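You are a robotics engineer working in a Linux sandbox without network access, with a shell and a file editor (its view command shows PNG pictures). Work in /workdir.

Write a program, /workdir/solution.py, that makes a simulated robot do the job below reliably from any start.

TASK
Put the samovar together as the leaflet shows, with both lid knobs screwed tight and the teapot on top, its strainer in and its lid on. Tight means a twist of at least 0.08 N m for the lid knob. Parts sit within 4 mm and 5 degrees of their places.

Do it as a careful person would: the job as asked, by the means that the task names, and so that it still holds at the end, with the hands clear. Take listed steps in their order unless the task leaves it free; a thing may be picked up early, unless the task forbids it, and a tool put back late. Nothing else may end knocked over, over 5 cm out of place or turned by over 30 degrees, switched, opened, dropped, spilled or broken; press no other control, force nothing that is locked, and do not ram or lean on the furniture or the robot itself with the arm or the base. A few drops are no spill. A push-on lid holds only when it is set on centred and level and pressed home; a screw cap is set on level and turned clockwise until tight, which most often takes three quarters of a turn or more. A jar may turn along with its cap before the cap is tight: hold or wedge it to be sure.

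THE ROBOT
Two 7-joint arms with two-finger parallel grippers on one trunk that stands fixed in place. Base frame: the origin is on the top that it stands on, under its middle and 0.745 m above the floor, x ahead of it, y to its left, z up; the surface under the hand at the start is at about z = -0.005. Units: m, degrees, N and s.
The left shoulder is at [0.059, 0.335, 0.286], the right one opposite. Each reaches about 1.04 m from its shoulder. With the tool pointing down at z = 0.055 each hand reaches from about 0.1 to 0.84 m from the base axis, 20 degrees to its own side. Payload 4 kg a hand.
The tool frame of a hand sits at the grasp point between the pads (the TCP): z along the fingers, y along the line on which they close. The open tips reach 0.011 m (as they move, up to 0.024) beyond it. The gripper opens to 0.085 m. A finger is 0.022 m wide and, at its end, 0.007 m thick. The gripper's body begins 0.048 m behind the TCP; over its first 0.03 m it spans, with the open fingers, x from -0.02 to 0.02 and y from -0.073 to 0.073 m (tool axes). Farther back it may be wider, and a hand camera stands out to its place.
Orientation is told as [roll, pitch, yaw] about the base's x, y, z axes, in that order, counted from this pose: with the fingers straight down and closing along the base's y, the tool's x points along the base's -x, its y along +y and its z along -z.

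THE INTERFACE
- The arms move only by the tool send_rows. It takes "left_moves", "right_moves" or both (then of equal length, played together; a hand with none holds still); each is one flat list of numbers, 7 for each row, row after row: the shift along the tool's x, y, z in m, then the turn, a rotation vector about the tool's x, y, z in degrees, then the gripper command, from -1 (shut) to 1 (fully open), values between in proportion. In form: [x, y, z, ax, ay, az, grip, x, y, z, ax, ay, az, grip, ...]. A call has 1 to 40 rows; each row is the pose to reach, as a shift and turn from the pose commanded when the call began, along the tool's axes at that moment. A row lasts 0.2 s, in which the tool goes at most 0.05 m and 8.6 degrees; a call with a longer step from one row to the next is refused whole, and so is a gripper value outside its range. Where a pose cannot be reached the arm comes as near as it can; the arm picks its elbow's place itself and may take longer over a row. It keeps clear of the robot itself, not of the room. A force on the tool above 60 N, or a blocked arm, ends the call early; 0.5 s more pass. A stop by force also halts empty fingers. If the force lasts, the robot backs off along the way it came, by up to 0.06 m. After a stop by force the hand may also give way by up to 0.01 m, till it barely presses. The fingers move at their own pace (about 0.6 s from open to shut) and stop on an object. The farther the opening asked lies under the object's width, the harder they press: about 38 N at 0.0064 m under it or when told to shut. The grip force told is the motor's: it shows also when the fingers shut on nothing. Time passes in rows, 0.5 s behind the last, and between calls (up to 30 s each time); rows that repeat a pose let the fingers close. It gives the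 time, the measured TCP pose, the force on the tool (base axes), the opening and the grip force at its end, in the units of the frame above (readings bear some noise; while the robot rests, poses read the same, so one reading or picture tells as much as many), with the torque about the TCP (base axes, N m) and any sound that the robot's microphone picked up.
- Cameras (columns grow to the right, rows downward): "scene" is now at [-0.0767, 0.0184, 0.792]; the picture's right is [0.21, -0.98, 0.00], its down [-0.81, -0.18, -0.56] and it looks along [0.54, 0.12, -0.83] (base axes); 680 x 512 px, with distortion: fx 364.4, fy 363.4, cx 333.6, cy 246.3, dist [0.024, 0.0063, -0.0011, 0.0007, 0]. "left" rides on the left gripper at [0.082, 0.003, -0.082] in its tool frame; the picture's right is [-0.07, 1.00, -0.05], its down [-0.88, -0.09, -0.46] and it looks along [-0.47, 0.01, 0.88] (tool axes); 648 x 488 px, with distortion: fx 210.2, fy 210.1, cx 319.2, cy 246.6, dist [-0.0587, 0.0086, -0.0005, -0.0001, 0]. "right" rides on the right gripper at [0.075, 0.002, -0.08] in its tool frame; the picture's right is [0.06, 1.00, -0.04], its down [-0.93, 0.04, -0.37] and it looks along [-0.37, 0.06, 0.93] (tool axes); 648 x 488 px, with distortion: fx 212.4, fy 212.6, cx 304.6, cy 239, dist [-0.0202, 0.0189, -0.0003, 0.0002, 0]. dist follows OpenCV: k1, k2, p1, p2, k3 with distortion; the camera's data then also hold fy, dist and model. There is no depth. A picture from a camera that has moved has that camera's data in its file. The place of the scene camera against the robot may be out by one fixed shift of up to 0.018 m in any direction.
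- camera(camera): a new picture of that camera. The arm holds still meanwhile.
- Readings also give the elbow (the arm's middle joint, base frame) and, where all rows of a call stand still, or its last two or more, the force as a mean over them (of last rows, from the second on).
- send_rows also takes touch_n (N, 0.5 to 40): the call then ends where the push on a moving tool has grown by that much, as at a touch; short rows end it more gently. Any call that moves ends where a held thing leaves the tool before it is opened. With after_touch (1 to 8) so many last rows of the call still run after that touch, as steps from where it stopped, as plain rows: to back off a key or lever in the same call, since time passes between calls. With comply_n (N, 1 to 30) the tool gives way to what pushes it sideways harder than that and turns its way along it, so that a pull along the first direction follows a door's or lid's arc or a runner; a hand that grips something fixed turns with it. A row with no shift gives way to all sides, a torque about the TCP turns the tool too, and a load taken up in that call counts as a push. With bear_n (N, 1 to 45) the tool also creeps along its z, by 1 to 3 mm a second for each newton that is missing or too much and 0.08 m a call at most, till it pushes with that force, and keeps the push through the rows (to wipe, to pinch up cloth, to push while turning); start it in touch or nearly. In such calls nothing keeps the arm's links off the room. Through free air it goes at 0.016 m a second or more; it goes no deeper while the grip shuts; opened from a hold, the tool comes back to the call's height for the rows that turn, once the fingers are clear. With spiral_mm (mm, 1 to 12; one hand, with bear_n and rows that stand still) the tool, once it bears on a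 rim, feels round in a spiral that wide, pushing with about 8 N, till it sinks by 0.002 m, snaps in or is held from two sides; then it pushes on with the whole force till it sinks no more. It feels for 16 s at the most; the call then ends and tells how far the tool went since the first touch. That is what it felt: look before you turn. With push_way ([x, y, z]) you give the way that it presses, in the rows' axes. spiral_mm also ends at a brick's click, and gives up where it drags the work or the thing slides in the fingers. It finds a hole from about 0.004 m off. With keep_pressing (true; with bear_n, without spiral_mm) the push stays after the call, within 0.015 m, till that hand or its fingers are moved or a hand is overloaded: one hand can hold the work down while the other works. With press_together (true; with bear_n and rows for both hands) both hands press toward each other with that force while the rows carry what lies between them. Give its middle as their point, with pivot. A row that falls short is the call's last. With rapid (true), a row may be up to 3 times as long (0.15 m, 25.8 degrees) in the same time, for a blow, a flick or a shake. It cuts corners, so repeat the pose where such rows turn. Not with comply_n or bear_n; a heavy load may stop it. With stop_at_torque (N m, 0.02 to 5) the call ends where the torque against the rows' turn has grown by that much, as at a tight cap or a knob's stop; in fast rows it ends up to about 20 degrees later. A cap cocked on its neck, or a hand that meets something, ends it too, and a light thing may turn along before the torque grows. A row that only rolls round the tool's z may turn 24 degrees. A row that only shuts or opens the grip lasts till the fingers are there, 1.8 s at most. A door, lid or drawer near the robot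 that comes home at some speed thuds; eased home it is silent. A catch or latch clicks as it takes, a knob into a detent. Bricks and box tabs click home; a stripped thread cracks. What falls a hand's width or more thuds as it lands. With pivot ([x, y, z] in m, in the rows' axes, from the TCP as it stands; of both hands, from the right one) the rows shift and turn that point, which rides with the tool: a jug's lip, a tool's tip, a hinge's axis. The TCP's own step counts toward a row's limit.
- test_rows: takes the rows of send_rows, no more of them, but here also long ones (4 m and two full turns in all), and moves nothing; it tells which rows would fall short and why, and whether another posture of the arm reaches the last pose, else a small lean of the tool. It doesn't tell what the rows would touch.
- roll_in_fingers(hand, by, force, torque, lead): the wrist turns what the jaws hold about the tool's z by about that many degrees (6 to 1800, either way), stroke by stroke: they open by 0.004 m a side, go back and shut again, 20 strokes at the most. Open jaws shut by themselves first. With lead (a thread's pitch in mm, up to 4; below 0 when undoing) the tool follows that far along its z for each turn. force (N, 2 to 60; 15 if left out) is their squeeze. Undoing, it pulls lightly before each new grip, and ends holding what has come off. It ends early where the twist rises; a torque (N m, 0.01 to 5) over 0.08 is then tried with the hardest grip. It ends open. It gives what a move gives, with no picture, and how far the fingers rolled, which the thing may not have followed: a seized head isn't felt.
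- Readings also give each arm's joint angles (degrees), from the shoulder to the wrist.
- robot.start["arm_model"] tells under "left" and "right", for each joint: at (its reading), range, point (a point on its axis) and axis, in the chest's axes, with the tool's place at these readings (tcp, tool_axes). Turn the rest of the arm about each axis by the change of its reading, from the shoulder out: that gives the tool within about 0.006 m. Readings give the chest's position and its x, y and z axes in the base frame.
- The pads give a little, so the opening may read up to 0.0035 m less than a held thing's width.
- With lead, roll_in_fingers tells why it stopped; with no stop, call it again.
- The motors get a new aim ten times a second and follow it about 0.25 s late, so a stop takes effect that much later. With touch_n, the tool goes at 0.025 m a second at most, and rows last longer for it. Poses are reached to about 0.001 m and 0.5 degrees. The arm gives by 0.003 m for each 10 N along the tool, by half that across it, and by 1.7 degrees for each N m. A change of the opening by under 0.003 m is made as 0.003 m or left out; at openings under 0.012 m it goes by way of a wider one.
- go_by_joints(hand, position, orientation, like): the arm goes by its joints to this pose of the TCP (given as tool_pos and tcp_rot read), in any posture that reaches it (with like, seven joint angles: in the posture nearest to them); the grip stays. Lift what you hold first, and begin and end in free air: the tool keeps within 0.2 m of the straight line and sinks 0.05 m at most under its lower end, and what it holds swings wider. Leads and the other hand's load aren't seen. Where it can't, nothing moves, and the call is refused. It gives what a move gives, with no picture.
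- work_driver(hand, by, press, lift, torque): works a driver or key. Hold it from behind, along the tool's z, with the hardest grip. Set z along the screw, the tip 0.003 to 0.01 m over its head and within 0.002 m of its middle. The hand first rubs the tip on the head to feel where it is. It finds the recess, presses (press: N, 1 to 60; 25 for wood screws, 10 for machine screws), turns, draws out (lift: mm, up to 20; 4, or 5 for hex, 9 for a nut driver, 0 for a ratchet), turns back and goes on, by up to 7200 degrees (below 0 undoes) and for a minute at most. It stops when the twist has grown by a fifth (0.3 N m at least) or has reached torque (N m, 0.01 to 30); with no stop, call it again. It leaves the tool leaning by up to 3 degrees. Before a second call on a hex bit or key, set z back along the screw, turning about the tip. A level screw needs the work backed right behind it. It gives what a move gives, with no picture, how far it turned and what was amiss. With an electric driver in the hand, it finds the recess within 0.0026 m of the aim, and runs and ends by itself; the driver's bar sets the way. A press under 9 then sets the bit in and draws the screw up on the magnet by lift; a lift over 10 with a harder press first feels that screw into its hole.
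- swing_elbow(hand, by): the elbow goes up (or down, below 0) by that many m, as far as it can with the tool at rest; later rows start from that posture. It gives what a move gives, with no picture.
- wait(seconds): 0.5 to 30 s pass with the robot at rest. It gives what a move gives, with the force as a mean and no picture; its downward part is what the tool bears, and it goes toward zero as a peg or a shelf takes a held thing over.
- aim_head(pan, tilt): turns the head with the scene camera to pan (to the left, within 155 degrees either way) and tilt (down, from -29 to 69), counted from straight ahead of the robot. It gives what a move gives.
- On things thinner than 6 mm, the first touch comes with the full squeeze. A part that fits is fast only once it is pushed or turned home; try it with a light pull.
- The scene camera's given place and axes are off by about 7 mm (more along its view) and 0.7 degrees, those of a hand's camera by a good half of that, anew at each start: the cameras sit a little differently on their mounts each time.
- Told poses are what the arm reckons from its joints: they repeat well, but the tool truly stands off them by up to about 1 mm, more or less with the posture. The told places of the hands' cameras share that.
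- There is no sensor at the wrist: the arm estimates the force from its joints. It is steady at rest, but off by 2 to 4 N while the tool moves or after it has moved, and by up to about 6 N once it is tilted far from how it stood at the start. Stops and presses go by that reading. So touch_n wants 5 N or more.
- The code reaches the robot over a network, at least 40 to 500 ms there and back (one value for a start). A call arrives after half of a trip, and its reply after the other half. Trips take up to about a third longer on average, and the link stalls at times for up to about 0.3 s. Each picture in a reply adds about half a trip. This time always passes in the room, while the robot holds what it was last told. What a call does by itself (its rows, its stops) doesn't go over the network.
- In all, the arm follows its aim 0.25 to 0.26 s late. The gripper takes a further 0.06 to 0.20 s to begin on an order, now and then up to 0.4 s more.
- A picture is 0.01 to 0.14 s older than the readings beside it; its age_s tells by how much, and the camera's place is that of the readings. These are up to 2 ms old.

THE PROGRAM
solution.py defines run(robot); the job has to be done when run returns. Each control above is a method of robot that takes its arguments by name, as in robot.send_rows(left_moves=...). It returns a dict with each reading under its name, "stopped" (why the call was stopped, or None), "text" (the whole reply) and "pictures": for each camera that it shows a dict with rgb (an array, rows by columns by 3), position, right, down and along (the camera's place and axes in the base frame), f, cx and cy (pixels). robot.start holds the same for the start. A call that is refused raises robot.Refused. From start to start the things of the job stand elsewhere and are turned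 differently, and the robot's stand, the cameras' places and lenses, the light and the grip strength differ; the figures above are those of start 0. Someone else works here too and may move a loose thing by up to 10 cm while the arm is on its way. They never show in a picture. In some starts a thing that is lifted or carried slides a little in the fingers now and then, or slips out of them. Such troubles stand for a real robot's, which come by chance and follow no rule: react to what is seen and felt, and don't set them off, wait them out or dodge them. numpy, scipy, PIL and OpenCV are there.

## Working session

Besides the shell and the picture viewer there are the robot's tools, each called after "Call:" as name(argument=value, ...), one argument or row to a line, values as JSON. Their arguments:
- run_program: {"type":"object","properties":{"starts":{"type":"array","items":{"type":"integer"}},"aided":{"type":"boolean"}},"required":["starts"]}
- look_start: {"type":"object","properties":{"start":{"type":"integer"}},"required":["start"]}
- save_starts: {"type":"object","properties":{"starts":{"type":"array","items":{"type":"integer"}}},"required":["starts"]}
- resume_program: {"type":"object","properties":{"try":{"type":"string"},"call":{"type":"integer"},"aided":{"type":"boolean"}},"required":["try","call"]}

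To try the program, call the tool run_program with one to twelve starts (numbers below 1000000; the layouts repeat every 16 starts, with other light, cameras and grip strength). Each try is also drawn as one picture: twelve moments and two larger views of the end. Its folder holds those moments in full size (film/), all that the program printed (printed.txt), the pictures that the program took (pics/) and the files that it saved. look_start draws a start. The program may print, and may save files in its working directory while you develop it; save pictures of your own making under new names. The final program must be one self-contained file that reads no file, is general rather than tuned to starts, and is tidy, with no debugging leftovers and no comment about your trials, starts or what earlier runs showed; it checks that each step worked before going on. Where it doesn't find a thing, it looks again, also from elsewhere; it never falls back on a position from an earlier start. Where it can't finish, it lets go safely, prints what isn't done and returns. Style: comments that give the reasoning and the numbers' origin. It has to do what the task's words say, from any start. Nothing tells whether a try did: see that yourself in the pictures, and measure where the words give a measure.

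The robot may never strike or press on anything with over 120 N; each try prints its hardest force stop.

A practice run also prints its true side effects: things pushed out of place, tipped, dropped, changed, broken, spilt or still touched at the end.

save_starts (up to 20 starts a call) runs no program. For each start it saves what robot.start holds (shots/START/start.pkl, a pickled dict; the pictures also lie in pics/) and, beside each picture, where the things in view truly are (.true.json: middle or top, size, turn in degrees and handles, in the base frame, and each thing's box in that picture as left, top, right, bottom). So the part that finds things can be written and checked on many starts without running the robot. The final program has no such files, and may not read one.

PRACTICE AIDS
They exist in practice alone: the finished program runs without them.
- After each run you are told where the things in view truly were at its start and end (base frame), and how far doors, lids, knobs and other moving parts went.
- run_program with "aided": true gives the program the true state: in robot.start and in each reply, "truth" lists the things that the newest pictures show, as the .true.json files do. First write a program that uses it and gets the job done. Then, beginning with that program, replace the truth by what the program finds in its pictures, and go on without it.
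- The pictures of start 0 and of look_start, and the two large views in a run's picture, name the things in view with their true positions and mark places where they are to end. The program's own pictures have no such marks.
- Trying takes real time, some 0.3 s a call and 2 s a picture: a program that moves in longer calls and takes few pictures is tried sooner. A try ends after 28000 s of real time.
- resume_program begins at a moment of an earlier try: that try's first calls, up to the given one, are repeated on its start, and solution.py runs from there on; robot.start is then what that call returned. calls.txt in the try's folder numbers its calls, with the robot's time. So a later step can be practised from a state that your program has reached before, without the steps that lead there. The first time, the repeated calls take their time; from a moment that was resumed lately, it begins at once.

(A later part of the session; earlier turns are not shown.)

```bash
cd /workdir && cat dev/harness.py dev/build.py dev/lab.py dev/track.py dev/ed.py; ls dev tmp | head -120
```

```text
# ---- development harness (not part of the final program) ----
import pickle, time, base64, zlib, traceback
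np.set_printoptions(precision=4, suppress=True, linewidth=200)
_LOG=open('log.txt','w'); _CALLS=open('replies.pkl','wb'); _S=dict(n=0,t=0.0,truth={},job=None,depth=0,pics=0)
NAMES={'body':'samovar body','lid':'samovar lid','teapot':'dotted teapot','crown':'samovar crown','strainer':'tea strainer','leaflet':'samovar leaflet'}
def log(*a): print(f"{_S['n']:4d} {_S['t']:6.1f}"+' '*_S['depth'],*a,file=_LOG,flush=True)
_print=print
def print(*a,**k):
    _print(*a,**k)
    if 'file' not in k: log('PRINT',*a)
def _true_pose(t):
    p=shift(*t['centre'])@turn(z=t['yaw'])@turn(y=-t['tilt'])@shift(z=-t['size'][2]/2)
    return p@shift(y={'samovar body':0.0355,'samovar leaflet':-0.0965}.get(t['name'],0))
def err(kind,P):
    ts=_S['truth'].get(NAMES.get(kind.name,kind.name))
    if P is None: return 'None'
    if not ts: return f'{carry(P,kind.middle)} tilt {tilt_of(P):.1f}'
    mid=lambda t:carry(_true_pose(t),kind.middle)
    t=min(ts,key=lambda t:np.linalg.norm(mid(t)-carry(P,kind.middle)))
    return f"err{((carry(P,kind.middle)-mid(t))*1000).round(1)} tilt {tilt_of(P):.1f}/{t['tilt']}"+(f" yaw {wrap(heading(P[:,0])-t['yaw'],kind.period):.1f}" if kind.period else '')
class Logged:
    def __init__(s,robot):
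        s.r=robot; s.Refused=robot.Refused; s.start=robot.start; s.note('start',{},robot.start)
    def note(s,name,kw,r):
        slim={k:v for k,v in r.items() if k!='pictures'}
        slim['pictures']={c:{**p,'rgb':cv2.imencode('.png',np.asarray(p['rgb'],np.uint8),[cv2.IMWRITE_PNG_COMPRESSION,1])[1]} for c,p in (r.get('pictures') or {}).items()}
        pickle.dump((_S['n'],name,kw,slim),_CALLS); _CALLS.flush(); _S['t']=r.get('t',_S['t'])
        seen={}
        for t in r.get('truth') or []: seen.setdefault(t['name'],[]).append(t)
        if name=='camera': _S['truth'].update(seen)
        if r.get('stopped') or r.get('heard'): log('!',name,(r.get('stopped') or '')[:150],r.get('heard') or '',r.get('fingers rolled',''))
    def __getattr__(s,name):
        def call(**kw):
            _S['n']+=1; r=getattr(s.r,name)(**kw); s.note(name,kw,r); return r
        return call
def _state(j):
    ix=lambda t:j.scene.things.index(t)
    return dict(n=_S['n'],mounts=j.mounts,board=j.scene.board,tints=j.scene.tints,poses=[t.pose for t in j.scene.things],built=[ix(t) for t in j.built],tight=[ix(t) for t in getattr(j,'tight',[])],
                busy=j.busy and j.busy.name,arms=[(a.aim,a.asked,a.held and ix(a.held),a.hold,a.width) for a in j.arms])
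def _restore(j,st):
    j.mounts=st['mounts']; sc=Scene(st['board'],[],j.fixtures()); sc.tints=st['tints']; j.scene=sc; j.seats=seats_of(sc)
    for t,p in zip(sc.things,st['poses']): t.pose=p
    j.built=[sc.things[i] for i in st['built']]; j.tight={sc.things[i] for i in st['tight']};
    for t in j.built[:-1]: t.views=[collections.namedtuple('V','camera')('old')]
    j.busy=next((a for a in j.arms if a.name==st['busy']),None)
    for a,(aim,asked,held,hold,width) in zip(j.arms,st['arms']): a.aim,a.asked,a.held,a.hold,a.width=aim,asked,held and sc.things[held],hold,width
    _S['n']=st['n']
def _word(x):
    if isinstance(x,Arm): return x.name
    if isinstance(x,Thing): return x.kind.name
    if isinstance(x,Grasp): return f'grasp(w{x.width} tilt {lean_of(x.pose):.0f})'
    if isinstance(x,Plan): return f'plan({x.worth:.0f} {x.arm.name} {_word(x.grasp)} to {x.goal[:3,3].round(3)} tilt {tilt_of(x.goal):.0f})'
    if isinstance(x,(tuple,list)): return ' '.join(map(_word,x))
    if isinstance(x,(float,np.floating)): return f'{x:.4f}'
    return str(x) if isinstance(x,(bool,int,str,np.bool_)) else ''
_lk=likeness
def likeness(*a,**k):
    _S['like']=_lk(*a,**k); return _S['like']
def _trace(name,after=None):
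    f=getattr(Job,name,None)
    if f is None: return
    def g(j,*a,**k):
        if name =='advance': pickle.dump(_state(j),open(f"state{_S['n']:04d}.pkl",'wb')); log('==',name,_word(a))
        t0=time.process_time(); _S['like']=-1; pre=a[0].hold if name=='check_hold' else None
        try: r=f(j,*a,**k)
        except Trouble as e: log(name,_word(a),'TROUBLE',e,'like %.2f'%_S['like']); raise
        if name not in('advance',): log(name,_word(a),'->',_word(r),after(j,*a,**({'pre':pre} if pre is not None else {})) if after else '',f'[{time.process_time()-t0:.0f}s]'*(time.process_time()-t0>3))
        return r
    setattr(Job,name,g)
_q=lambda a:f'q{(a.joints*a.signs).round().astype(int)} F{a.force}'
_trace('advance'); _trace('prepare'); _trace('recover'); _trace('note_fall',lambda j,t,p:f'at {p[:3,3]}'); _trace('seek',lambda j,t:err(t.kind,t.pose)+' like %.2f'%_S['like'])
_trace('get_bearings',lambda j:''.join(f'\n      {t.kind.name} {err(t.kind,t.pose)}' for t in j.scene.things))
_trace('study',lambda j,a,t:err(t.kind,t.pose)+' like %.2f'%_lk(t.views,t.kind.shape,t.pose,j.scene.others(t)))
_trace('level',lambda j,t,v:err(t.kind,t.pose)+' like %.2f'%_S['like'])
def _offs(j): return ' '.join('%s:%.1f/%.1f'%(t.kind.name[:3],1000*math.hypot(*o[:2,3]),heading(o[:,0])) for t in j.built for o in [inverse(j.due(t))@t.pose])
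_trace('study_seat',lambda j,a,p:'base '+err(j.seats[p].base.kind,j.seats[p].base.pose))
_trace('inspect',lambda j,a,p:_offs(j))
_pa=Scene.pin_askew
def _pin(s,t,v,*a):
    r=_pa(s,t,v,*a); log('pin_askew',t.kind.name,r,err(t.kind,t.pose),'like %.2f'%_lk(v,t.kind.shape,t.pose,s.others(t))); return r
Scene.pin_askew=_pin
_st=still_there
def still_there(v,t,o):
    r=_st(v,t,o); P=fit([v],t.kind.shape,t.pose,shift(*t.middle),SEATED,o); log('still_there',t.kind.name,r,'%.1f mm like %.2f'%(1000*distance(P,t.pose),_lk([v],t.kind.shape,P,o))); return r
_trace('close_on',lambda j,a,t,g:f'{a.opening} '+_q(a))
_trace('check_hold',lambda j,a,pre:err(a.held.kind,a.pose@a.hold)+' like %.2f'%_S['like']+f' moved {((carry(a.hold,a.held.kind.middle)-carry(pre,a.held.kind.middle))*1000).round(1)} {turn_of(a.hold@inverse(pre)).round(1)}')
_trace('lower',lambda j,a,g,h:f'off {((a.pose@a.hold-g)[:2,3]*1000).round(1)} '+_q(a))
_trace('screw',lambda j,a,*r:_q(a)+f' z {a.pose[2,3]:.4f}')
_pick=Job.pick
def _p(j,a,*r): _pick(j,a,*r); j.look(a); log('REF',a.name,a.held.kind.name,a.hold.round(5).tolist().__repr__().replace(' ',''))
Job.pick=_p
_trace('run_down',lambda j,a:_q(a))
_run=run
def run(robot):
    t0=time.time(); robot=Logged(robot)
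    if RESUME:
        Job.get_bearings=lambda j:_restore(j,pickle.loads(zlib.decompress(base64.b64decode(RESUME))))
    try: _run(robot)
    except Exception: log(traceback.format_exc()); _print(traceback.format_exc()[-600:])
    log('END real %.0f s, cpu %.0f s'%(time.time()-t0,time.process_time()))
"""build.py [final | STATEFILE]"""
import glob,sys,base64,zlib
src='\n\n\n'.join(open(f).read().strip('\n') for f in sorted(glob.glob('/workdir/src/*.py')))+'\n'
arg=sys.argv[1] if len(sys.argv)>1 else None
if arg!='final':
    src+='\nRESUME=%r\n'%(base64.b64encode(zlib.compress(open(arg,'rb').read())) if arg else None)+open('/workdir/dev/harness.py').read()
open('/workdir/solution.py','w').write(src); print(len(src.splitlines()),'lines')
"""Offline bench: loads the sources as one module."""
import glob,sys,pickle,time,types,os
sys.path.insert(0,'/workdir/dev')
for _f in sorted(glob.glob('/workdir/src/*.py')): exec(compile(open(_f).read(),_f,'exec'))
from tools import sheet,truth,load
np.set_printoptions(precision=4,suppress=True,linewidth=170)
def tool_of(r,n):
    p=shift(*r[n+'_tool_pos']); p[:3,:3]=Rotation.from_euler('xyz',r[n+'_tcp_rot'],degrees=True).as_matrix(); return p@FINGERS_DOWN
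def view_of(f,mounts=None):
    c=load(f); n=c.get('cam')
    if n is None:
        n=min(('left','right'),key=lambda h:np.linalg.norm(np.array(c['read'][h+'_tool_pos'])-c['position']))
    m=(mounts or {}).get(n,np.eye(4))
    v=View(n,c,m) if n=='scene' else View(n,c,m,tool_of(c['read'],n),c['read'][n+'_gripper_width'])
    v.truth=c.get('truth'); v.file=f; v.read=c.get('read'); return v
def survey_of(n,mounts=None): return [view_of(f,mounts) for f in sorted(glob.glob(f'/workdir/data/s{n}/v*.pkl'))]
def true_pose(t):
    p=shift(*t['centre'])@turn(z=t['yaw'])@turn(y=-t['tilt'])@shift(z=-t['size'][2]/2)
    if t['name']=='samovar body': p=p@shift(y=0.0355)
    return p
def cal(n): return load(f'/workdir/data/cal{n}.pkl')
def crop(v,centre,size,px=400,marks=(),gamma=0.75,upright=True):
    """A virtual camera from the same eye, aimed at centre."""
    z=unit(centre-v.eye); x=unit(np.cross(z,UP)) if abs(z[2])<0.97 and upright else unit(np.cross(v.pose[:3,1],z)); y=np.cross(z,x)
    t=(np.arange(px)-px/2+.5)*size/px; P=centre+t[None,:,None]*x+t[:,None,None]*y
    im=cv2.remap(v.rgb,v.project(P).astype(np.float32),None,cv2.INTER_CUBIC)
    im=np.ascontiguousarray((255*(im.clip(0,255)/255.)**gamma).astype(np.uint8)[:,:,::-1]); d=np.linalg.norm(centre-v.eye)
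    for pts,col in marks:
        q=pts-v.eye; q=q/(q@z)[:,None]*d
        for a,b in zip(q@x/size*px+px/2-.5,q@y/size*px+px/2-.5): cv2.circle(im,(int(a*16),int(b*16)),14,col,-1,cv2.LINE_AA,4)
    return im
def truths(V):
    T={(t['name'],tuple(t['centre'])):t for v in V for t in v.truth or []}; d={}
    for k in sorted(T): d.setdefault(k[0],[]).append(T[k])
    return d
NAMES={'body':'samovar body','lid':'samovar lid','teapot':'dotted teapot','crown':'samovar crown','strainer':'tea strainer','leaflet':'samovar leaflet'}
def error(kind,P,T):
    ts=T[NAMES.get(kind.name,kind.name)]; off=shift(y=-0.0965*(kind.name=='leaflet'))
    mid=lambda t:carry(true_pose(t)@off,kind.middle)
    t=min(ts,key=lambda t:np.linalg.norm(mid(t)-carry(P,kind.middle)))
    return (carry(P,kind.middle)-mid(t))*1000,tilt_of(P)-t['tilt'],wrap(heading(P[:,0])-t['yaw'],kind.period) if kind.period else 0
from track import replies
def run_views(d,want=None):
    """call number -> View, for a try's folder"""
    st=load(sorted(glob.glob(d+'/state*.pkl'))[0]); out={}; last=None
    for n,name,kw,r in replies(d):
        if 'left_tool_pos' in r: last=r
        if name=='camera' and (want is None or n in want):
            c=kw['camera']; p=dict(r['pictures'][c]); p['rgb']=cv2.imdecode(p['rgb'],1)
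            v=View(c,p,st['mounts'][c]) if c=='scene' else View(c,p,st['mounts'][c],tool_of(last,c),last[c+'_gripper_width'])
            v.truth=r.get('truth'); out[n]=v
    return out
KINDS={k.name:k for k in (BODY,LID,CROWN,TEAPOT,STRAINER,TEAPOT_LID,TAP,KNOB,BLOCK,LEAFLET)}
"""track.py RUNDIR : true offsets of the built parts through the run"""
import pickle,sys,numpy as np
def replies(d):
    f=open(d+'/replies.pkl','rb')
    while True:
        try: yield pickle.load(f)
        except EOFError: return
if __name__=='__main__':
    last=None
    for n,name,kw,r in replies(sys.argv[1]):
        T={}
        for t in r.get('truth') or []: T.setdefault(t['name'],[]).append(t)
        if 'samovar body' in T and 'samovar lid' in T:
            b,l=T['samovar body'][0],T['samovar lid'][0]
            s=f"body {b['centre']} {b['yaw']} lid {l['centre']} {(l['yaw']-b['yaw']+90)%180-90} t{l['tilt']} knobs {[(k['centre'][2]) for k in T.get('lid knob',[]) if k['centre'][2]>.1]}"
            if s!=last and l['centre'][2]>.1: print(n,name,r.get('t'),s)
            last=s
class Ed:
    def __init__(s,p): s.p='/workdir/'+p; s.s=open(s.p).read()
    def rep(s,a,b):
        assert s.s.count(a)==1,(s.s.count(a),a); s.s=s.s.replace(a,b); open(s.p,'w').write(s.s)
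    def span(s,a,b,new):
        i=s.s.index(a); j=s.s.index(b,i) if b else len(s.s); s.s=s.s[:i]+new+s.s[j:]; open(s.p,'w').write(s.s)
dev:
base.py
build.py
dry.py
e1.py
e2.py
e3.py
e4.py
e5.py
e6.py
e7.py
e8.py
ed.py
fake.py
harness.py
kin_test.py
lab.py
mfit.py
models.py
slides.py
tmp_parts.py
tools.py
track.py

tmp:
a.png
aim.py
c1.py
c2.py
c3.py
c4.py
c5.py
d1.txt
dry.txt
f1.py
f2.py
h1.py
k0a_at.pkl
k0a_done.pkl
k0a_down.pkl
k0a_lift.pkl
k0a_over.pkl
k0a_pre.pkl
k0l_at.pkl
k0l_done.pkl
k0l_down.pkl
k0l_lift.pkl
k0l_over.pkl
k0l_pre.pkl
l0.png
l1.png
m0.jpg
m1.jpg
m1.py
m2.jpg
m3.jpg
o.txt
o1.txt
o2.txt
rf.sh
s2.py
src_020
t1.py
t2.py
top.txt
x.pkl
```

```bash
cd /workdir && ls runs/022_start214 | head -40; grep -n -i "trouble" runs/022_start214/log.txt | head -30; wc -l runs/022_start214/log.txt
```

```text
calls.txt
film
film.png
log.txt
pics
printed.txt
replies.pkl
solution.py
state0030.pkl
state0055.pkl
state0059.pkl
state0077.pkl
state0081.pkl
state0101.pkl
state0158.pkl
state0162.pkl
state0181.pkl
state0193.pkl
state0260.pkl
state0264.pkl
state0312.pkl
state0316.pkl
state0337.pkl
state0357.pkl
state0371.pkl
state0375.pkl
state0410.pkl
94: 193  466.8 study left lid knob TROUBLE the lid knob is not where it was like 0.13
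95: 193  466.8 prepare lid knob TROUBLE the lid knob is not where it was like 0.13
96: 193  466.8 advance lid knob TROUBLE the lid knob is not where it was like 0.13
97: 193  466.8 PRINT Trouble: the lid knob is not where it was.
124: 264  648.6 inspect left lid knob TROUBLE the lid knob hangs askew like 0.54
125: 264  648.6 advance lid knob TROUBLE the lid knob hangs askew like 0.54
126: 264  648.6 PRINT Trouble: the lid knob hangs askew.
145: 310  759.7 screw left TROUBLE the knob did not come tight like -1.00
146: 310  759.7 advance lid knob TROUBLE the knob did not come tight like -1.00
147: 310  759.7 PRINT Trouble: the knob did not come tight.
155: 316  769.8 inspect left lid knob TROUBLE the lid knob is not where it was like 0.30
156: 316  769.8 advance lid knob TROUBLE the lid knob is not where it was like 0.30
157: 316  769.8 PRINT Trouble: the lid knob is not where it was.
167: 337  813.9 study left lid knob TROUBLE the lid knob is not where it was like 0.38
168: 337  813.9 prepare lid knob TROUBLE the lid knob is not where it was like 0.38
169: 337  813.9 advance lid knob TROUBLE the lid knob is not where it was like 0.38
170: 337  813.9 PRINT Trouble: the lid knob is not where it was.
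180: 357  857.7 study left lid knob TROUBLE the lid knob is not where it was like 0.31
181: 357  857.7 prepare lid knob TROUBLE the lid knob is not where it was like 0.31
182: 357  857.7 advance lid knob TROUBLE the lid knob is not where it was like 0.31
183: 357  857.7 PRINT Trouble: the lid knob is not where it was.
188: 371  893.4 prepare lid knob TROUBLE no hand can take the lid knob where it lies like 0.54
189: 371  893.4 advance lid knob TROUBLE no hand can take the lid knob where it lies like 0.54
190: 371  893.4 PRINT Trouble: no hand can take the lid knob where it lies.
194: 375  911.1 study left lid knob TROUBLE the lid knob is not where it was like 0.12
195: 375  911.1 prepare lid knob TROUBLE the lid knob is not where it was like 0.12
196: 375  911.1 advance lid knob TROUBLE the lid knob is not where it was like 0.12
197: 375  911.1 PRINT Trouble: the lid knob is not where it was.
201: 410  993.5 study left lid knob TROUBLE the left hand can get no view of [-0.23 -0.01  0.01] like -1.00
202: 410  993.5 prepare lid knob TROUBLE the left hand can get no view of [-0.23 -0.01  0.01] like -1.00
238 runs/022_start214/log.txt
```

```bash
cd /workdir && sed -n 60,160p runs/022_start214/log.txt | cut -c1-220; python3 dev/track.py runs/022_start214
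```

```text
 111  262.0 prepare lid knob -> plan(124 left grasp(w0.025 tilt 0) to [ 0.353 -0.01   0.162] tilt 0) True  
 113  265.0 still_there lid knob True 0.2 mm like 0.66
 115  269.1 still_there lid knob True 0.3 mm like 0.71
 116  271.6 close_on left lid knob grasp(w0.025 tilt 0) ->  0.0248 q[-25  65 -17  49  17  68  78] F[ 2.1 -0.6  1.2] 
 119  277.8 close_on left lid knob grasp(w0.025 tilt 0) ->  0.0248 q[-31  64   1  50  -1  67  -4] F[ 1.6 -0.3  0.5] 
 120  277.8 REF left lid knob [[0.86603,-0.5,0.0,0.0],[-0.5,-0.86603,0.0,0.0],[0.0,0.0,-1.0,0.0381],[0.0,0.0,0.0,1.0]]
 123  283.2 check_hold left ->  err[-0.4  0.5 -1.1] tilt 0.4/0 like 0.64 moved [-0.1  0.3  0.1] [-0.1 -0.1 -0. ] 
 126  288.8 lower left  0.0090 -> 0.0010 off [-0.3  0.2] q[-45  25  -6  95   3  61  -9] F[ 1.5 -0.7  5.4] 
 152  368.3 run_down left ->  q[-57  25  12  95  -6  60 -74] F[ 0.5 -1.1  0.6] 
 153  385.8 ! roll_in_fingers the twist at the wrist rose to the torque asked for  175.0
 156  391.0 screw left ->  q[-44  25  -7  95   4  60  -9] F[ 1.  -0.9  0.2] z 0.1997 
 158  394.3 == advance lid knob
 162  400.6 level body   -> True err[-0.9  0.3 -0.6] tilt 0.0/0 yaw -0.1 like 0.66 
 162  400.6 level tap handle   -> True err[ 0.1 -0.2  0.4] tilt 0.0/0 yaw -0.2 like 0.62 
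 162  400.6 level lid   -> True err[-0.2  0.2 -0.6] tilt 0.0/0 yaw -0.0 like 0.69 
 162  400.6 pin_askew lid knob True err[ 0.3 -0.3 -0.5] tilt 1.7/0 like 0.52
 162  400.6 level lid knob   -> True err[ 0.3 -0.4 -0.6] tilt 0.0/0 like 0.53 
 162  400.6 inspect left lid knob ->  tap:0.4/-0.1 lid:1.2/-0.6 lid:0.5/-0.0 
 162  400.6 == advance lid knob
 166  409.3 study left lid knob ->  err[-0.8  0.5 -1.2] tilt 90.0/90 like 0.58 
 166  409.3 prepare lid knob -> plan(204 left grasp(w0.025 tilt 45) to [ 0.632 -0.012  0.   ] tilt 0) False  
 168  416.1 still_there lid knob True 0.7 mm like 0.64
 170  420.1 still_there lid knob True 0.4 mm like 0.71
 171  422.3 close_on left lid knob grasp(w0.025 tilt 45) ->  0.0248 q[-15  81 -37  39  -8  71 102] F[ 3.2 -2.5  2.4] 
 172  422.3 REF left lid knob [[0.0,0.70711,-0.70711,0.01029],[1.0,-0.0,0.0,0.0],[-0.0,-0.70711,-0.70711,0.03292],[0.0,0.0,0.0,1.0]]
 176  432.1 check_hold left ->  err[ 0.3 -1.3 -0.9] tilt 0.2/1 like 0.67 moved [ 0.3 -0.1  0.3] [ 0.  0. -0.] 
 179  436.9 lower left  0.0030 -> -0.0005 off [0.5 0.5] q[ -6  58 -10  90 -72  33 -52] F[ 3.  -2.   4.2] 
 181  440.6 == advance lid knob
 189  458.4 level body    -> True err[-0.6 -0.2 -0.6] tilt 0.0/0 yaw -0.1 like 0.60 
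 189  458.4 level tap handle    -> True err[0.5 0.2 0.4] tilt 0.0/0 yaw 0.2 like 0.52 
 189  458.4 level lid    -> True err[ 0.1  0.1 -0.7] tilt 0.0/0 yaw -0.5 like 0.60 
 189  458.4 level lid knob    -> True err[ 0.1 -0.1 -0.7] tilt 0.0/0 like 0.78 
 189  458.4 study_seat left lid knob ->  base err[-0.9  0.1 -0.1] tilt 0.0/0 yaw 0.5 
 193  466.8 pin_askew lid knob False err[23.1 64.4 -1.1] tilt 0.2/0 like -0.02
 193  466.8 study left lid knob TROUBLE the lid knob is not where it was like 0.13
 193  466.8 prepare lid knob TROUBLE the lid knob is not where it was like 0.13
 193  466.8 advance lid knob TROUBLE the lid knob is not where it was like 0.13
 193  466.8 PRINT Trouble: the lid knob is not where it was.
 193  466.8 recover  ->   
 193  466.8 == advance lid knob
 202  483.4 seek lid knob ->  err[-1.1  1.6 -1.3] tilt 0.4/0 like 0.15 
 208  496.9 level body    -> True err[-0.6 -0.3 -0.6] tilt 0.0/0 yaw 0.1 like 0.57 
 208  496.9 level tap handle    -> False err[0.4 0.  0.4] tilt 0.0/0 yaw 0.2 like 0.38 
 208  496.9 level lid    -> True err[ 0.1 -0.2 -0.6] tilt 0.0/0 yaw 0.4 like 0.57 
 208  496.9 level lid knob    -> True err[ 0.  -0.5 -0.6] tilt 0.0/0 like 0.90 
 208  496.9 study_seat left lid knob ->  base err[-0.3 -0.6 -1.4] tilt 0.0/0 yaw 0.5 
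 212  505.0 study left lid knob ->  err[-0.   0.6 -0.8] tilt 0.1/0 like 0.79 
 212  505.0 prepare lid knob -> plan(124 left grasp(w0.025 tilt 0) to [ 0.444 -0.096  0.163] tilt 0) True  
 215  513.0 still_there lid knob True 0.6 mm like 0.74
 217  517.1 still_there lid knob True 0.3 mm like 0.87
 218  519.1 close_on left lid knob grasp(w0.025 tilt 0) ->  0.0248 q[-40  66  12  43 -11  71 -79] F[ 1.6 -1.2  0.5] 
 221  525.4 close_on left lid knob grasp(w0.025 tilt 0) ->  0.0248 q[-35  67  -5  43   5  70   4] F[ 1.8 -0.9 -0.5] 
 222  525.4 REF left lid knob [[0.70711,-0.70711,0.0,0.0],[-0.70711,-0.70711,0.0,0.0],[0.0,0.0,-1.0,0.03865],[0.0,0.0,0.0,1.0]]
 225  529.9 check_hold left ->  err[0.3 0.  0.1] tilt 0.0/0 like 0.78 moved [0.1 0.3 0.2] [-0. -0. -0.] 
 228  535.6 lower left  0.0090 -> 0.0006 off [0.  0.2] q[-45  41  -6  66   5  73  -8] F[ 1.3 -1.4  3.7] 
 254  616.0 run_down left ->  q[-53  41  11  67  -8  73 -75] F[ 1.4 -2.5 -0.8] 
 255  633.8 ! roll_in_fingers the twist at the wrist rose to the torque asked for  173.0
 258  638.9 screw left ->  q[-44  41  -7  67   5  73  -8] F[ 0.3 -3.7  1.4] z 0.2002 
 260  642.3 == advance lid knob
 264  648.6 level body   -> True err[-0.3  0.4 -0.6] tilt 0.0/0 yaw -0.0 like 0.59 
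 264  648.6 level tap handle   -> True err[ 0.7 -0.5  0.4] tilt 0.0/0 yaw -0.8 like 0.56 
 264  648.6 level lid   -> True err[-0.5  0.  -0.6] tilt 0.0/0 yaw 1.6 like 0.68 
 264  648.6 level lid knob   -> True err[-0.2  0.1 -0.6] tilt 0.0/0 like 0.59 
 264  648.6 pin_askew lid knob True err[ 2.  -0.8 -0.3] tilt 13.6/0 like 0.54
 264  648.6 inspect left lid knob TROUBLE the lid knob hangs askew like 0.54
 264  648.6 advance lid knob TROUBLE the lid knob hangs askew like 0.54
 264  648.6 PRINT Trouble: the lid knob hangs askew.
 264  648.6 recover  ->   
 264  648.6 == advance lid knob
 270  659.6 level body    -> True err[-0.4  0.1 -0.6] tilt 0.0/0 yaw -0.1 like 0.56 
 270  659.6 level tap handle    -> False err[ 0.6 -0.7  0.4] tilt 0.0/0 yaw -0.8 like 0.38 
 270  659.6 level lid    -> True err[-0.5  0.  -0.6] tilt 0.0/0 yaw -0.2 like 0.61 
 270  659.6 level lid knob    -> True err[-0.4 -0.2 -0.6] tilt 0.0/0 like 0.91 
 270  659.6 study_seat left lid knob ->  base err[-0.5  0.  -0.6] tilt 0.0/0 yaw 0.1 
 270  659.6 prepare lid knob -> plan(112 left grasp(w0.025 tilt 0) to [ 0.443 -0.095  0.163] tilt 0) True  
 272  661.9 still_there lid knob True 0.3 mm like 0.41
 274  665.7 still_there lid knob True 0.4 mm like 0.45
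 275  667.9 close_on left lid knob grasp(w0.025 tilt 0) ->  0.0248 q[-51  32  -1  84   9  52 -29] F[ 1.5 -2.8  0.1] 
 276  667.9 REF left lid knob [[0.86603,-0.5,0.0,-0.00044],[-0.5,-0.86603,0.0,0.0],[0.0,0.0,-1.0,0.03905],[0.0,0.0,0.0,1.0]]
 279  671.6 check_hold left ->  err[-0.4 -0.7  0.3] tilt 0.3/9 like 0.33 moved [-0.4  0.3 -0.3] [-0. -0. -0.] 
 282  677.3 ! send_rows stopped in row 7 (left hand): the force on the tool changed by as much as was asked; the commanded pose now lies on the row's line, as far along as th  
 282  677.3 lower left  0.0090 -> 0.0043 off [-0.2  1. ] q[-44  41  -7  65   5  75  -8] F[ 1.7 -1.5 -1.1] 
 308  754.8 run_down left ->  q[-52  40   9  67  -6  73 -76] F[ 1.2 -1.8 -0.2] 
 309  757.4 ! roll_in_fingers the jaws are shut, and hold nothing  0.0
 310  759.7 ! roll_in_fingers the jaws are shut, and hold nothing  0.0
 310  759.7 screw left TROUBLE the knob did not come tight like -1.00
 310  759.7 advance lid knob TROUBLE the knob did not come tight like -1.00
 310  759.7 PRINT Trouble: the knob did not come tight.
 312  763.5 recover  ->   
 312  763.5 == advance lid knob
 316  769.8 level body   -> True err[-0.2  0.4 -0.6] tilt 0.0/0 yaw 0.0 like 0.55 
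 316  769.8 level tap handle   -> True err[-0.1  0.1  0.4] tilt 0.0/0 yaw -0.9 like 0.43 
 316  769.8 level lid   -> False err[-145.7   48.5   86.1] tilt 0.0/65 yaw -19.9 like 0.31 
 316  769.8 level lid knob   -> False err[-169.5   79.6   35. ] tilt 0.0/65 like 0.01 
 316  769.8 pin_askew lid knob False err[-81.7  -7.9  35. ] tilt 0.0/65 like -0.05
 316  769.8 inspect left lid knob TROUBLE the lid knob is not where it was like 0.30
 316  769.8 advance lid knob TROUBLE the lid knob is not where it was like 0.30
 316  769.8 PRINT Trouble: the lid knob is not where it was.
 316  769.8 recover  ->   
 316  769.8 == advance lid knob
 326  789.2 seek lid knob ->  err[  6.9  -3.  -13.8] tilt 0.1/65 like -0.03 
71 send_rows 185.5 body [0.424, -0.026, 0.081] 137.0 lid [0.397, -0.051, 0.193] 0.0 t1 knobs []
72 camera None body [0.424, -0.026, 0.081] 137.0 lid [0.397, -0.052, 0.193] 0.0 t1 knobs []
73 send_rows 187.7 body [0.424, -0.026, 0.081] 137.0 lid [0.398, -0.052, 0.182] 0.0 t1 knobs []
74 send_rows 188.7 body [0.424, -0.026, 0.081] 137.0 lid [0.398, -0.052, 0.181] 0.0 t1 knobs []
75 send_rows 190.8 body [0.424, -0.026, 0.081] 137.0 lid [0.399, -0.052, 0.172] 0.0 t0 knobs []
122 send_rows 283.2 body [0.424, -0.026, 0.081] 137.0 lid [0.399, -0.052, 0.172] 0.0 t0 knobs [0.204]
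124 send_rows 285.5 body [0.424, -0.026, 0.081] 137.0 lid [0.399, -0.052, 0.172] 0.0 t0 knobs [0.193]
125 send_rows 286.5 body [0.424, -0.026, 0.081] 137.0 lid [0.399, -0.052, 0.172] 0.0 t0 knobs [0.192]
126 send_rows 288.8 body [0.424, -0.026, 0.081] 137.0 lid [0.399, -0.052, 0.172] 1.0 t0 knobs [0.182]
127 send_rows 293.4 body [0.424, -0.026, 0.081] 137.0 lid [0.398, -0.052, 0.172] 0.0 t0 knobs [0.182]
132 send_rows 308.9 body [0.424, -0.026, 0.081] 137.0 lid [0.398, -0.052, 0.172] -1.0 t0 knobs [0.181]
134 send_rows 313.0 body [0.424, -0.026, 0.081] 137.0 lid [0.398, -0.053, 0.172] -1.0 t0 knobs [0.181]
137 send_rows 321.7 body [0.424, -0.026, 0.081] 137.0 lid [0.398, -0.052, 0.172] -1.0 t0 knobs [0.181]
139 send_rows 329.0 body [0.424, -0.026, 0.081] 137.0 lid [0.398, -0.052, 0.172] -1.0 t0 knobs [0.18]
140 send_rows 330.4 body [0.424, -0.026, 0.081] 137.0 lid [0.398, -0.053, 0.172] -1.0 t0 knobs [0.18]
143 send_rows 339.1 body [0.424, -0.026, 0.081] 137.0 lid [0.398, -0.052, 0.172] 0.0 t0 knobs [0.18]
144 send_rows 344.8 body [0.424, -0.026, 0.081] 137.0 lid [0.398, -0.052, 0.172] -1.0 t0 knobs [0.18]
146 send_rows 349.0 body [0.424, -0.026, 0.081] 137.0 lid [0.399, -0.053, 0.172] 0.0 t0 knobs [0.18]
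149 send_rows 357.9 body [0.424, -0.026, 0.081] 137.0 lid [0.398, -0.053, 0.172] 0.0 t0 knobs [0.18]
150 send_rows 363.2 body [0.424, -0.026, 0.081] 137.0 lid [0.398, -0.052, 0.172] 0.0 t0 knobs [0.179]
153 roll_in_fingers 385.8 body [0.424, -0.026, 0.081] 137.0 lid [0.4, -0.052, 0.172] -1.0 t0 knobs [0.179]
156 send_rows 391.0 body [0.424, -0.026, 0.081] 137.0 lid [0.399, -0.053, 0.172] -1.0 t0 knobs [0.179]
174 send_rows 429.3 body [0.424, -0.026, 0.081] 137.0 lid [0.399, -0.053, 0.172] -1.0 t0 knobs [0.179, 0.116]
175 send_rows 432.1 body [0.424, -0.026, 0.081] 137.0 lid [0.399, -0.053, 0.172] -1.0 t0 knobs [0.179]
224 send_rows 529.9 body [0.424, -0.026, 0.081] 137.0 lid [0.399, -0.053, 0.172] -1.0 t0 knobs [0.179, 0.206]
225 camera None body [0.424, -0.026, 0.081] 137.0 lid [0.399, -0.053, 0.172] -1.0 t0 knobs [0.179, 0.205]
226 send_rows 532.3 body [0.424, -0.026, 0.081] 137.0 lid [0.399, -0.053, 0.172] -1.0 t0 knobs [0.179, 0.193]
227 send_rows 533.4 body [0.424, -0.026, 0.081] 137.0 lid [0.399, -0.053, 0.172] -1.0 t0 knobs [0.179, 0.192]
228 send_rows 535.6 body [0.424, -0.026, 0.081] 137.0 lid [0.399, -0.053, 0.172] -1.0 t0 knobs [0.179, 0.182]
234 send_rows 557.0 body [0.424, -0.026, 0.081] 137.0 lid [0.4, -0.051, 0.172] -2.0 t0 knobs [0.179, 0.181]
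235 send_rows 559.5 body [0.424, -0.026, 0.081] 137.0 lid [0.4, -0.052, 0.172] -2.0 t0 knobs [0.179, 0.181]
240 send_rows 575.8 body [0.424, -0.026, 0.081] 137.0 lid [0.4, -0.053, 0.172] -2.0 t0 knobs [0.179, 0.181]
241 send_rows 578.2 body [0.424, -0.026, 0.081] 137.0 lid [0.399, -0.052, 0.172] -3.0 t0 knobs [0.179, 0.18]
245 send_rows 588.3 body [0.424, -0.026, 0.081] 137.0 lid [0.4, -0.052, 0.172] -2.0 t0 knobs [0.179, 0.18]
252 send_rows 611.1 body [0.424, -0.026, 0.081] 137.0 lid [0.4, -0.052, 0.172] -2.0 t0 knobs [0.179, 0.179]
255 roll_in_fingers 633.8 body [0.424, -0.026, 0.081] 137.0 lid [0.399, -0.052, 0.172] -4.0 t0 knobs [0.179, 0.179]
258 send_rows 638.9 body [0.424, -0.026, 0.081] 137.0 lid [0.4, -0.051, 0.172] -2.0 t0 knobs [0.179, 0.179]
277 send_rows 670.1 body [0.424, -0.026, 0.081] 137.0 lid [0.403, -0.052, 0.206] -3.0 t11 knobs [0.202, 0.224]
278 send_rows 671.6 body [0.424, -0.026, 0.081] 137.0 lid [0.416, -0.042, 0.19] -19.0 t9 knobs [0.188, 0.206]
279 camera None body [0.424, -0.026, 0.081] 137.0 lid [0.416, -0.042, 0.19] -19.0 t9 knobs [0.187, 0.206]
280 send_rows 674.0 body [0.424, -0.026, 0.081] 137.0 lid [0.414, -0.04, 0.183] -19.0 t3 knobs [0.187, 0.194]
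282 send_rows 677.3 body [0.424, -0.026, 0.081] 137.0 lid [0.414, -0.039, 0.179] -19.0 t0 knobs [0.186, 0.186]
283 send_rows 681.2 body [0.424, -0.026, 0.081] 137.0 lid [0.507, -0.091, 0.178] 46.0 t1 knobs [0.184, 0.186]
284 send_rows 682.6 body [0.424, -0.026, 0.081] 137.0 lid [0.507, -0.092, 0.159] 43.0 t24 knobs [0.141, 0.19]
```

```bash
cd /workdir && grep -n "advance lid knob" runs/022_start222/log.txt | head; awk '/== advance lid knob/{p=1} p' runs/022_start222/log.txt | cut -c1-220 | head -90; python3 dev/track.py runs/022_start222
```

```text
45:  81  185.2 == advance lid knob
55: 105  246.8 == advance lid knob
64: 125  291.9 == advance lid knob
82: 185  438.6 == advance lid knob
89: 189  444.8 == advance lid knob
98: 209  482.9 == advance lid knob
117: 266  621.6 == advance lid knob
124: 270  627.4 advance lid knob TROUBLE the lid knob hangs askew like 0.63
127: 270  627.4 == advance lid knob
146: 316  731.5 advance lid knob TROUBLE the knob did not come tight like -1.00
  81  185.2 == advance lid knob
  85  193.7 study right lid knob ->  err[-1.4  0.7 -0.5] tilt 90.0/90 like 0.59 
  91  219.1 study left lid knob ->  err[-0.5  0.2  0.1] tilt 90.0/90 like 0.60 
  91  219.1 prepare lid knob -> plan(275 left grasp(w0.025 tilt 120) to [ 0.611 -0.03   0.015] tilt 90) False  [17s]
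  93  228.5 still_there lid knob True 0.5 mm like 0.78
  95  232.2 still_there lid knob True 0.8 mm like 0.79
  96  234.2 close_on left lid knob grasp(w0.025 tilt 120) ->  0.0248 q[-31  62  34  74 -35  85   4] F[-0.8 -1.5  2.7] 
  97  234.2 REF left lid knob [[-0.0,-0.5,-0.86603,0.01359],[1.0,-0.0,0.0,0.0],[-0.0,-0.86603,0.5,0.01076],[0.0,0.0,0.0,1.0]]
 100  239.8 check_hold left ->  err[-0.2 -1.  -2.7] tilt 90.2/87 like 0.68 moved [-0.4  0.  -0.1] [0.  0.2 0.3] 
 103  243.9 lower left  0.0030 -> -0.0009 off [ 0.1 -0.4] q[-40  63  40  75 -76  65 -66] F[ 0.7 -2.   1.4] 
 105  246.8 == advance lid knob
 110  262.8 study right lid knob ->  err[0.2 1.3 0.1] tilt 90.0/90 like 0.80 
 110  262.8 prepare lid knob -> plan(201 right grasp(w0.025 tilt 45) to [ 0.575 -0.132  0.003] tilt 0) False  
 112  269.4 still_there lid knob True 0.7 mm like 0.74
 114  272.8 still_there lid knob True 0.7 mm like 0.82
 115  275.1 close_on right lid knob grasp(w0.025 tilt 45) ->  0.0248 q[-19  71  48  82  -1  34 -88] F[ 0.1 -0.6  0.1] 
 116  275.1 REF right lid knob [[0.0,0.70711,-0.70711,0.01021],[1.0,-0.0,0.0,0.0],[-0.0,-0.70711,-0.70711,0.03271],[0.0,0.0,0.0,1.0]]
 120  283.4 check_hold right ->  err[-0.5  0.4 -0.5] tilt 0.1/0 like 0.89 moved [-0.1 -0.2  0. ] [ 0.  0. -0.] 
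 123  288.0 lower right  0.0030 -> -0.0000 off [-0.8  0. ] q[-16  54  18 105  67  33  38] F[ 1.  -1.2  2.8] 
 125  291.9 == advance lid knob
 133  308.9 level body    -> True err[-0.6 -0.3 -0.5] tilt 0.0/0 yaw 0.1 like 0.60 
 133  308.9 level tap handle    -> True err[-0.3  1.   0.5] tilt 0.0/0 yaw 0.4 like 0.82 
 133  308.9 level lid    -> True err[-0.8  0.3 -0.5] tilt 0.0/0 yaw -0.1 like 0.66 
 133  308.9 study_seat right lid knob ->  base err[-1.8 -0.2 -1. ] tilt 0.0/0 yaw -0.1 
 137  318.1 study right lid knob ->  err[-0.7  1.   0. ] tilt 0.1/0 like 0.86 
 137  318.1 prepare lid knob -> plan(122 right grasp(w0.025 tilt 0) to [0.327 0.033 0.165] tilt 0) True  [3s]
 139  320.5 still_there lid knob True 0.2 mm like 0.92
 141  324.1 still_there lid knob True 0.4 mm like 0.90
 142  325.9 close_on right lid knob grasp(w0.025 tilt 0) ->  0.0248 q[24 49 -4 83  4 48 79] F[-0.3 -0.6  2.3] 
 145  331.7 close_on right lid knob grasp(w0.025 tilt 0) ->  0.0248 q[ 10  51  20  83 -20  50   8] F[ 0.5 -1.  -0.6] 
 146  331.7 REF right lid knob [[0.86603,0.5,0.0,0.0],[0.5,-0.86603,0.0,0.0],[0.0,0.0,-1.0,0.03885],[0.0,0.0,0.0,1.0]]
 149  337.1 check_hold right ->  err[-1.3  0.8  0. ] tilt 0.1/0 like 0.71 moved [ 0.2 -0.3  0.1] [ 0.  0. -0.] 
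 152  342.5 ! send_rows stopped in row 7 (right hand): the force on the tool changed by as much as was asked; the commanded pose now lies on the row's line, as far along as t  
 152  342.5 lower right  0.0090 -> 0.0012 off [-0.4  0. ] q[ 24  32  45  93 -24  65 -33] F[0.6 0.6 0.8] 
 179  414.3 run_down right ->  q[ 21  34  51  93 -28  66 -55] F[ 0.3 -0.8  0.8] 
 180  431.3 ! roll_in_fingers the twist at the wrist rose to the torque asked for  167.0
 183  435.7 screw right ->  q[50 25  5 94 -2 61 97] F[ 0.9 -0.4 -0.1] z 0.2054 
 185  438.6 == advance lid knob
 189  444.8 level body   -> True err[-0.5  0.3 -0.5] tilt 0.0/0 yaw 0.1 like 0.57 
 189  444.8 level tap handle   -> True err[-0.6  0.7  0.5] tilt 0.0/0 yaw 0.4 like 0.81 
 189  444.8 level lid   -> True err[-0.4  1.1 -0.5] tilt 0.0/0 yaw 0.0 like 0.68 
 189  444.8 pin_askew lid knob True err[-1.6  0.6 -1.2] tilt 1.3/0 like 0.73
 189  444.8 level lid knob   -> True err[-1.6  0.7 -0.5] tilt 0.0/0 like 0.70 
 189  444.8 inspect right lid knob ->  tap:1.0/0.2 lid:0.5/0.1 lid:0.2/-0.0 
 189  444.8 == advance lid knob
 195  459.7 study left lid knob ->  err[-0.4 -0.3 -0. ] tilt 90.0/90 like 0.66 
 195  459.7 prepare lid knob -> plan(193 left grasp(w0.025 tilt 60) to [ 0.611 -0.044  0.003] tilt 0) False  
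 197  463.2 still_there lid knob True 0.3 mm like 0.85
 199  466.8 still_there lid knob True 1.4 mm like 0.86
 200  468.6 close_on left lid knob grasp(w0.025 tilt 60) ->  0.0248 q[-25  72  31  44 -40  98 -16] F[ 0.4 -2.2  1.6] 
 201  468.6 REF left lid knob [[-0.0,-0.5,0.86603,-0.01688],[-1.0,0.0,0.0,-0.0],[-0.0,-0.86603,-0.5,0.02884],[0.0,0.0,0.0,1.0]]
 204  475.6 check_hold left ->  err[-0.5 -0.2 -0. ] tilt 0.2/0 like 0.83 moved [-0.1  0.4 -0.3] [-0.  -0.1 -0.1] 
 207  479.9 lower left  0.0030 -> -0.0002 off [ 0.1 -1.2] q[ -6  74  -6  59 -58  71 129] F[-1.8  0.8  4.1] 
 209  482.9 == advance lid knob
 215  493.8 level body    -> True err[-0.3 -0.1 -0.5] tilt 0.0/0 yaw -0.3 like 0.58 
 215  493.8 level tap handle    -> True err[-0.5  0.5  0.5] tilt 0.0/0 yaw 0.7 like 0.72 
 215  493.8 level lid    -> True err[-0.4  0.3 -0.5] tilt 0.0/0 yaw 0.4 like 0.63 
 215  493.8 level lid knob    -> True err[-1.7  0.3 -0.5] tilt 0.0/0 like 0.74 
 215  493.8 study_seat left lid knob ->  base err[-0.6  0.5 -1. ] tilt 0.0/0 yaw 0.2 
 219  500.4 study left lid knob ->  err[-0.9  0.1 -0.5] tilt 0.1/0 like 0.87 
 219  500.4 prepare lid knob -> plan(124 left grasp(w0.025 tilt 0) to [ 0.422 -0.049  0.165] tilt 0) True  
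 221  502.7 still_there lid knob True 0.6 mm like 0.68
 223  506.2 still_there lid knob True 1.0 mm like 0.78
 224  507.9 close_on left lid knob grasp(w0.025 tilt 0) ->  0.0248 q[-38  63  10  50 -10  67  91] F[-0.1 -1.5  2.8] 
 227  513.7 close_on left lid knob grasp(w0.025 tilt 0) ->  0.0248 q[-44  65  29  50 -28  70  10] F[ 0.3 -2.   0.7] 
 228  513.7 REF left lid knob [[0.86603,-0.5,0.0,0.0],[-0.5,-0.86603,0.0,0.0],[0.0,0.0,-1.0,0.03838],[0.0,0.0,0.0,1.0]]
 231  517.9 check_hold left ->  err[-0.6  0.2 -0.5] tilt 0.3/0 like 0.87 moved [-0.2  0.4 -0.4] [-0.  0.  0.] 
 234  523.4 ! send_rows stopped in row 7 (left hand): the force on the tool changed by as much as was asked; the commanded pose now lies on the row's line, as far along as th  
 234  523.4 lower left  0.0090 -> 0.0013 off [ 1.3 -0.7] q[-64  36  31  79 -18  70  10] F[ 0.2 -1.1  1.4] 
 260  596.5 run_down left ->  q[-73  40  48  80 -30  73 -56] F[-1.3 -0.5  0.1] 
 261  613.9 ! roll_in_fingers the twist at the wrist rose to the torque asked for  170.0
 264  618.5 screw left ->  q[-58  34  20  80 -13  68   5] F[-2.6 -1.6 -0.1] z 0.2040 
 266  621.6 == advance lid knob
 270  627.4 level body   -> True err[-1.4 -0.4 -0.5] tilt 0.0/0 yaw -0.2 like 0.64 
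 270  627.4 level tap handle   -> True err[-0.5  0.6  0.5] tilt 0.0/0 yaw 1.5 like 0.73 
 270  627.4 level lid   -> True err[-0.9  0.  -0.5] tilt 0.0/0 yaw 2.1 like 0.67 
 270  627.4 level lid knob   -> True err[-1.4  0.5 -0.5] tilt 0.0/0 like 0.79 
 270  627.4 pin_askew lid knob True err[ 0.1 -0.2  1. ] tilt 8.3/0 like 0.63
 270  627.4 inspect left lid knob TROUBLE the lid knob hangs askew like 0.63
 270  627.4 advance lid knob TROUBLE the lid knob hangs askew like 0.63
 270  627.4 PRINT Trouble: the lid knob hangs askew.
 270  627.4 recover  ->   
 270  627.4 == advance lid knob
 276  637.3 level body    -> True err[-1.5 -0.5 -0.5] tilt 0.0/0 yaw -0.1 like 0.60 
 276  637.3 level tap handle    -> True err[-0.5  0.8  0.5] tilt 0.0/0 yaw 0.8 like 0.71 
 276  637.3 level lid    -> True err[-0.7 -0.2 -0.5] tilt 0.0/0 yaw -0.1 like 0.68 
 276  637.3 level lid knob    -> True err[-1.6  0.2 -0.5] tilt 0.0/0 like 0.79 
 276  637.3 study_seat left lid knob ->  base err[-0.7 -0.2 -0.5] tilt 0.0/0 yaw 0.3 
 276  637.3 prepare lid knob -> plan(117 left grasp(w0.025 tilt 0) to [ 0.422 -0.05   0.166] tilt 0) True  
 278  639.3 still_there lid knob True 0.7 mm like 0.61
71 send_rows 172.6 body [0.399, 0.019, 0.083] 139.0 lid [0.375, -0.008, 0.196] 0.0 t0 knobs []
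72 camera None body [0.399, 0.019, 0.083] 139.0 lid [0.375, -0.009, 0.196] 0.0 t0 knobs []
73 send_rows 174.6 body [0.399, 0.019, 0.083] 139.0 lid [0.376, -0.009, 0.184] 0.0 t0 knobs []
74 send_rows 175.5 body [0.399, 0.019, 0.083] 139.0 lid [0.376, -0.008, 0.183] 0.0 t0 knobs []
75 send_rows 177.4 body [0.399, 0.019, 0.083] 139.0 lid [0.376, -0.008, 0.174] 0.0 t0 knobs []
148 send_rows 337.1 body [0.399, 0.019, 0.083] 139.0 lid [0.376, -0.008, 0.174] 0.0 t0 knobs [0.207]
150 send_rows 339.1 body [0.399, 0.019, 0.083] 139.0 lid [0.376, -0.008, 0.174] 0.0 t0 knobs [0.194]
152 send_rows 342.5 body [0.399, 0.019, 0.083] 139.0 lid [0.375, -0.008, 0.174] 0.0 t0 knobs [0.184]
153 send_rows 347.1 body [0.399, 0.019, 0.083] 139.0 lid [0.375, -0.009, 0.174] 0.0 t0 knobs [0.184]
154 send_rows 348.0 body [0.4, 0.019, 0.083] 139.0 lid [0.375, -0.009, 0.174] 0.0 t0 knobs [0.184]
158 send_rows 357.7 body [0.399, 0.019, 0.083] 139.0 lid [0.375, -0.009, 0.174] 0.0 t0 knobs [0.184]
159 send_rows 362.3 body [0.399, 0.019, 0.083] 139.0 lid [0.375, -0.009, 0.174] 0.0 t0 knobs [0.183]
160 send_rows 365.0 body [0.399, 0.019, 0.083] 139.0 lid [0.375, -0.008, 0.174] 0.0 t0 knobs [0.183]
164 send_rows 374.4 body [0.399, 0.019, 0.083] 139.0 lid [0.375, -0.009, 0.174] 0.0 t0 knobs [0.183]
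166 send_rows 381.7 body [0.399, 0.019, 0.083] 139.0 lid [0.375, -0.008, 0.174] 0.0 t0 knobs [0.182]
170 send_rows 391.5 body [0.399, 0.019, 0.083] 139.0 lid [0.375, -0.009, 0.174] 0.0 t0 knobs [0.182]
171 send_rows 396.1 body [0.4, 0.019, 0.083] 139.0 lid [0.375, -0.009, 0.174] 0.0 t0 knobs [0.182]
180 roll_in_fingers 431.3 body [0.399, 0.019, 0.083] 139.0 lid [0.376, -0.008, 0.174] 0.0 t0 knobs [0.181]
183 send_rows 435.7 body [0.399, 0.019, 0.083] 139.0 lid [0.376, -0.009, 0.174] 0.0 t0 knobs [0.181]
230 send_rows 517.9 body [0.399, 0.019, 0.083] 139.0 lid [0.376, -0.009, 0.174] 0.0 t0 knobs [0.181, 0.207]
231 camera None body [0.399, 0.019, 0.083] 139.0 lid [0.376, -0.009, 0.174] 0.0 t0 knobs [0.181, 0.208]
232 send_rows 519.9 body [0.399, 0.019, 0.083] 139.0 lid [0.376, -0.009, 0.174] 0.0 t0 knobs [0.181, 0.194]
234 send_rows 523.4 body [0.399, 0.019, 0.083] 139.0 lid [0.377, -0.009, 0.174] 0.0 t0 knobs [0.181, 0.184]
235 send_rows 527.0 body [0.399, 0.019, 0.083] 139.0 lid [0.377, -0.008, 0.174] -1.0 t0 knobs [0.181, 0.184]
236 send_rows 528.5 body [0.399, 0.019, 0.083] 139.0 lid [0.377, -0.009, 0.174] 0.0 t0 knobs [0.181, 0.184]
239 send_rows 537.1 body [0.399, 0.019, 0.083] 139.0 lid [0.377, -0.008, 0.174] -1.0 t0 knobs [0.181, 0.184]
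240 send_rows 541.8 body [0.399, 0.019, 0.083] 139.0 lid [0.377, -0.009, 0.174] -1.0 t0 knobs [0.181, 0.183]
241 send_rows 544.0 body [0.399, 0.019, 0.083] 139.0 lid [0.377, -0.008, 0.174] -1.0 t0 knobs [0.181, 0.183]
252 send_rows 575.5 body [0.399, 0.019, 0.083] 139.0 lid [0.377, -0.009, 0.174] -1.0 t0 knobs [0.181, 0.182]
257 send_rows 588.1 body [0.399, 0.019, 0.083] 139.0 lid [0.377, -0.008, 0.174] -1.0 t0 knobs [0.181, 0.182]
261 roll_in_fingers 613.9 body [0.4, 0.019, 0.083] 139.0 lid [0.377, -0.008, 0.174] -3.0 t0 knobs [0.181, 0.181]
264 send_rows 618.5 body [0.4, 0.019, 0.083] 139.0 lid [0.377, -0.008, 0.174] -2.0 t0 knobs [0.181, 0.181]
281 send_rows 644.6 body [0.4, 0.019, 0.083] 139.0 lid [0.377, -0.009, 0.174] -2.0 t0 knobs [0.181, 0.181]
283 send_rows 646.4 body [0.4, 0.019, 0.083] 139.0 lid [0.377, -0.009, 0.214] -2.0 t5 knobs [0.216, 0.226]
284 send_rows 647.6 body [0.4, 0.019, 0.083] 139.0 lid [0.375, -0.012, 0.195] 2.0 t3 knobs [0.199, 0.206]
285 camera None body [0.4, 0.019, 0.083] 139.0 lid [0.375, -0.012, 0.195] 2.0 t4 knobs [0.197, 0.206]
286 send_rows 649.9 body [0.4, 0.019, 0.083] 139.0 lid [0.369, -0.008, 0.183] 2.0 t2 knobs [0.189, 0.192]
287 send_rows 650.8 body [0.4, 0.019, 0.083] 139.0 lid [0.369, -0.007, 0.183] 2.0 t1 knobs [0.188, 0.191]
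288 send_rows 652.7 body [0.4, 0.019, 0.083] 139.0 lid [0.369, -0.007, 0.18] 3.0 t3 knobs [0.189, 0.184]
289 send_rows 657.2 body [0.4, 0.019, 0.083] 138.0 lid [0.459, 0.01, 0.194] -81.0 t10 knobs [0.209, 0.192]
372 send_rows 826.2 body [0.406, -0.033, 0.091] 112.0 lid [0.444, -0.095, 0.184] -18.0 t113 knobs [0.23, 0.132]
374 send_rows 828.7 body [0.404, -0.022, 0.083] 110.0 lid [0.454, -0.068, 0.203] 42.0 t108 knobs [0.26, 0.142]
375 send_rows 829.8 body [0.404, -0.022, 0.083] 110.0 lid [0.454, -0.067, 0.203] 43.0 t108 knobs [0.26, 0.142]
376 send_rows 831.2 body [0.404, -0.022, 0.083] 110.0 lid [0.455, -0.067, 0.248] 43.0 t108 knobs [0.305, 0.187]
379 send_rows 836.6 body [0.404, -0.022, 0.083] 110.0 lid [0.661, 0.049, 0.115] 53.0 t133 knobs [0.155]
```

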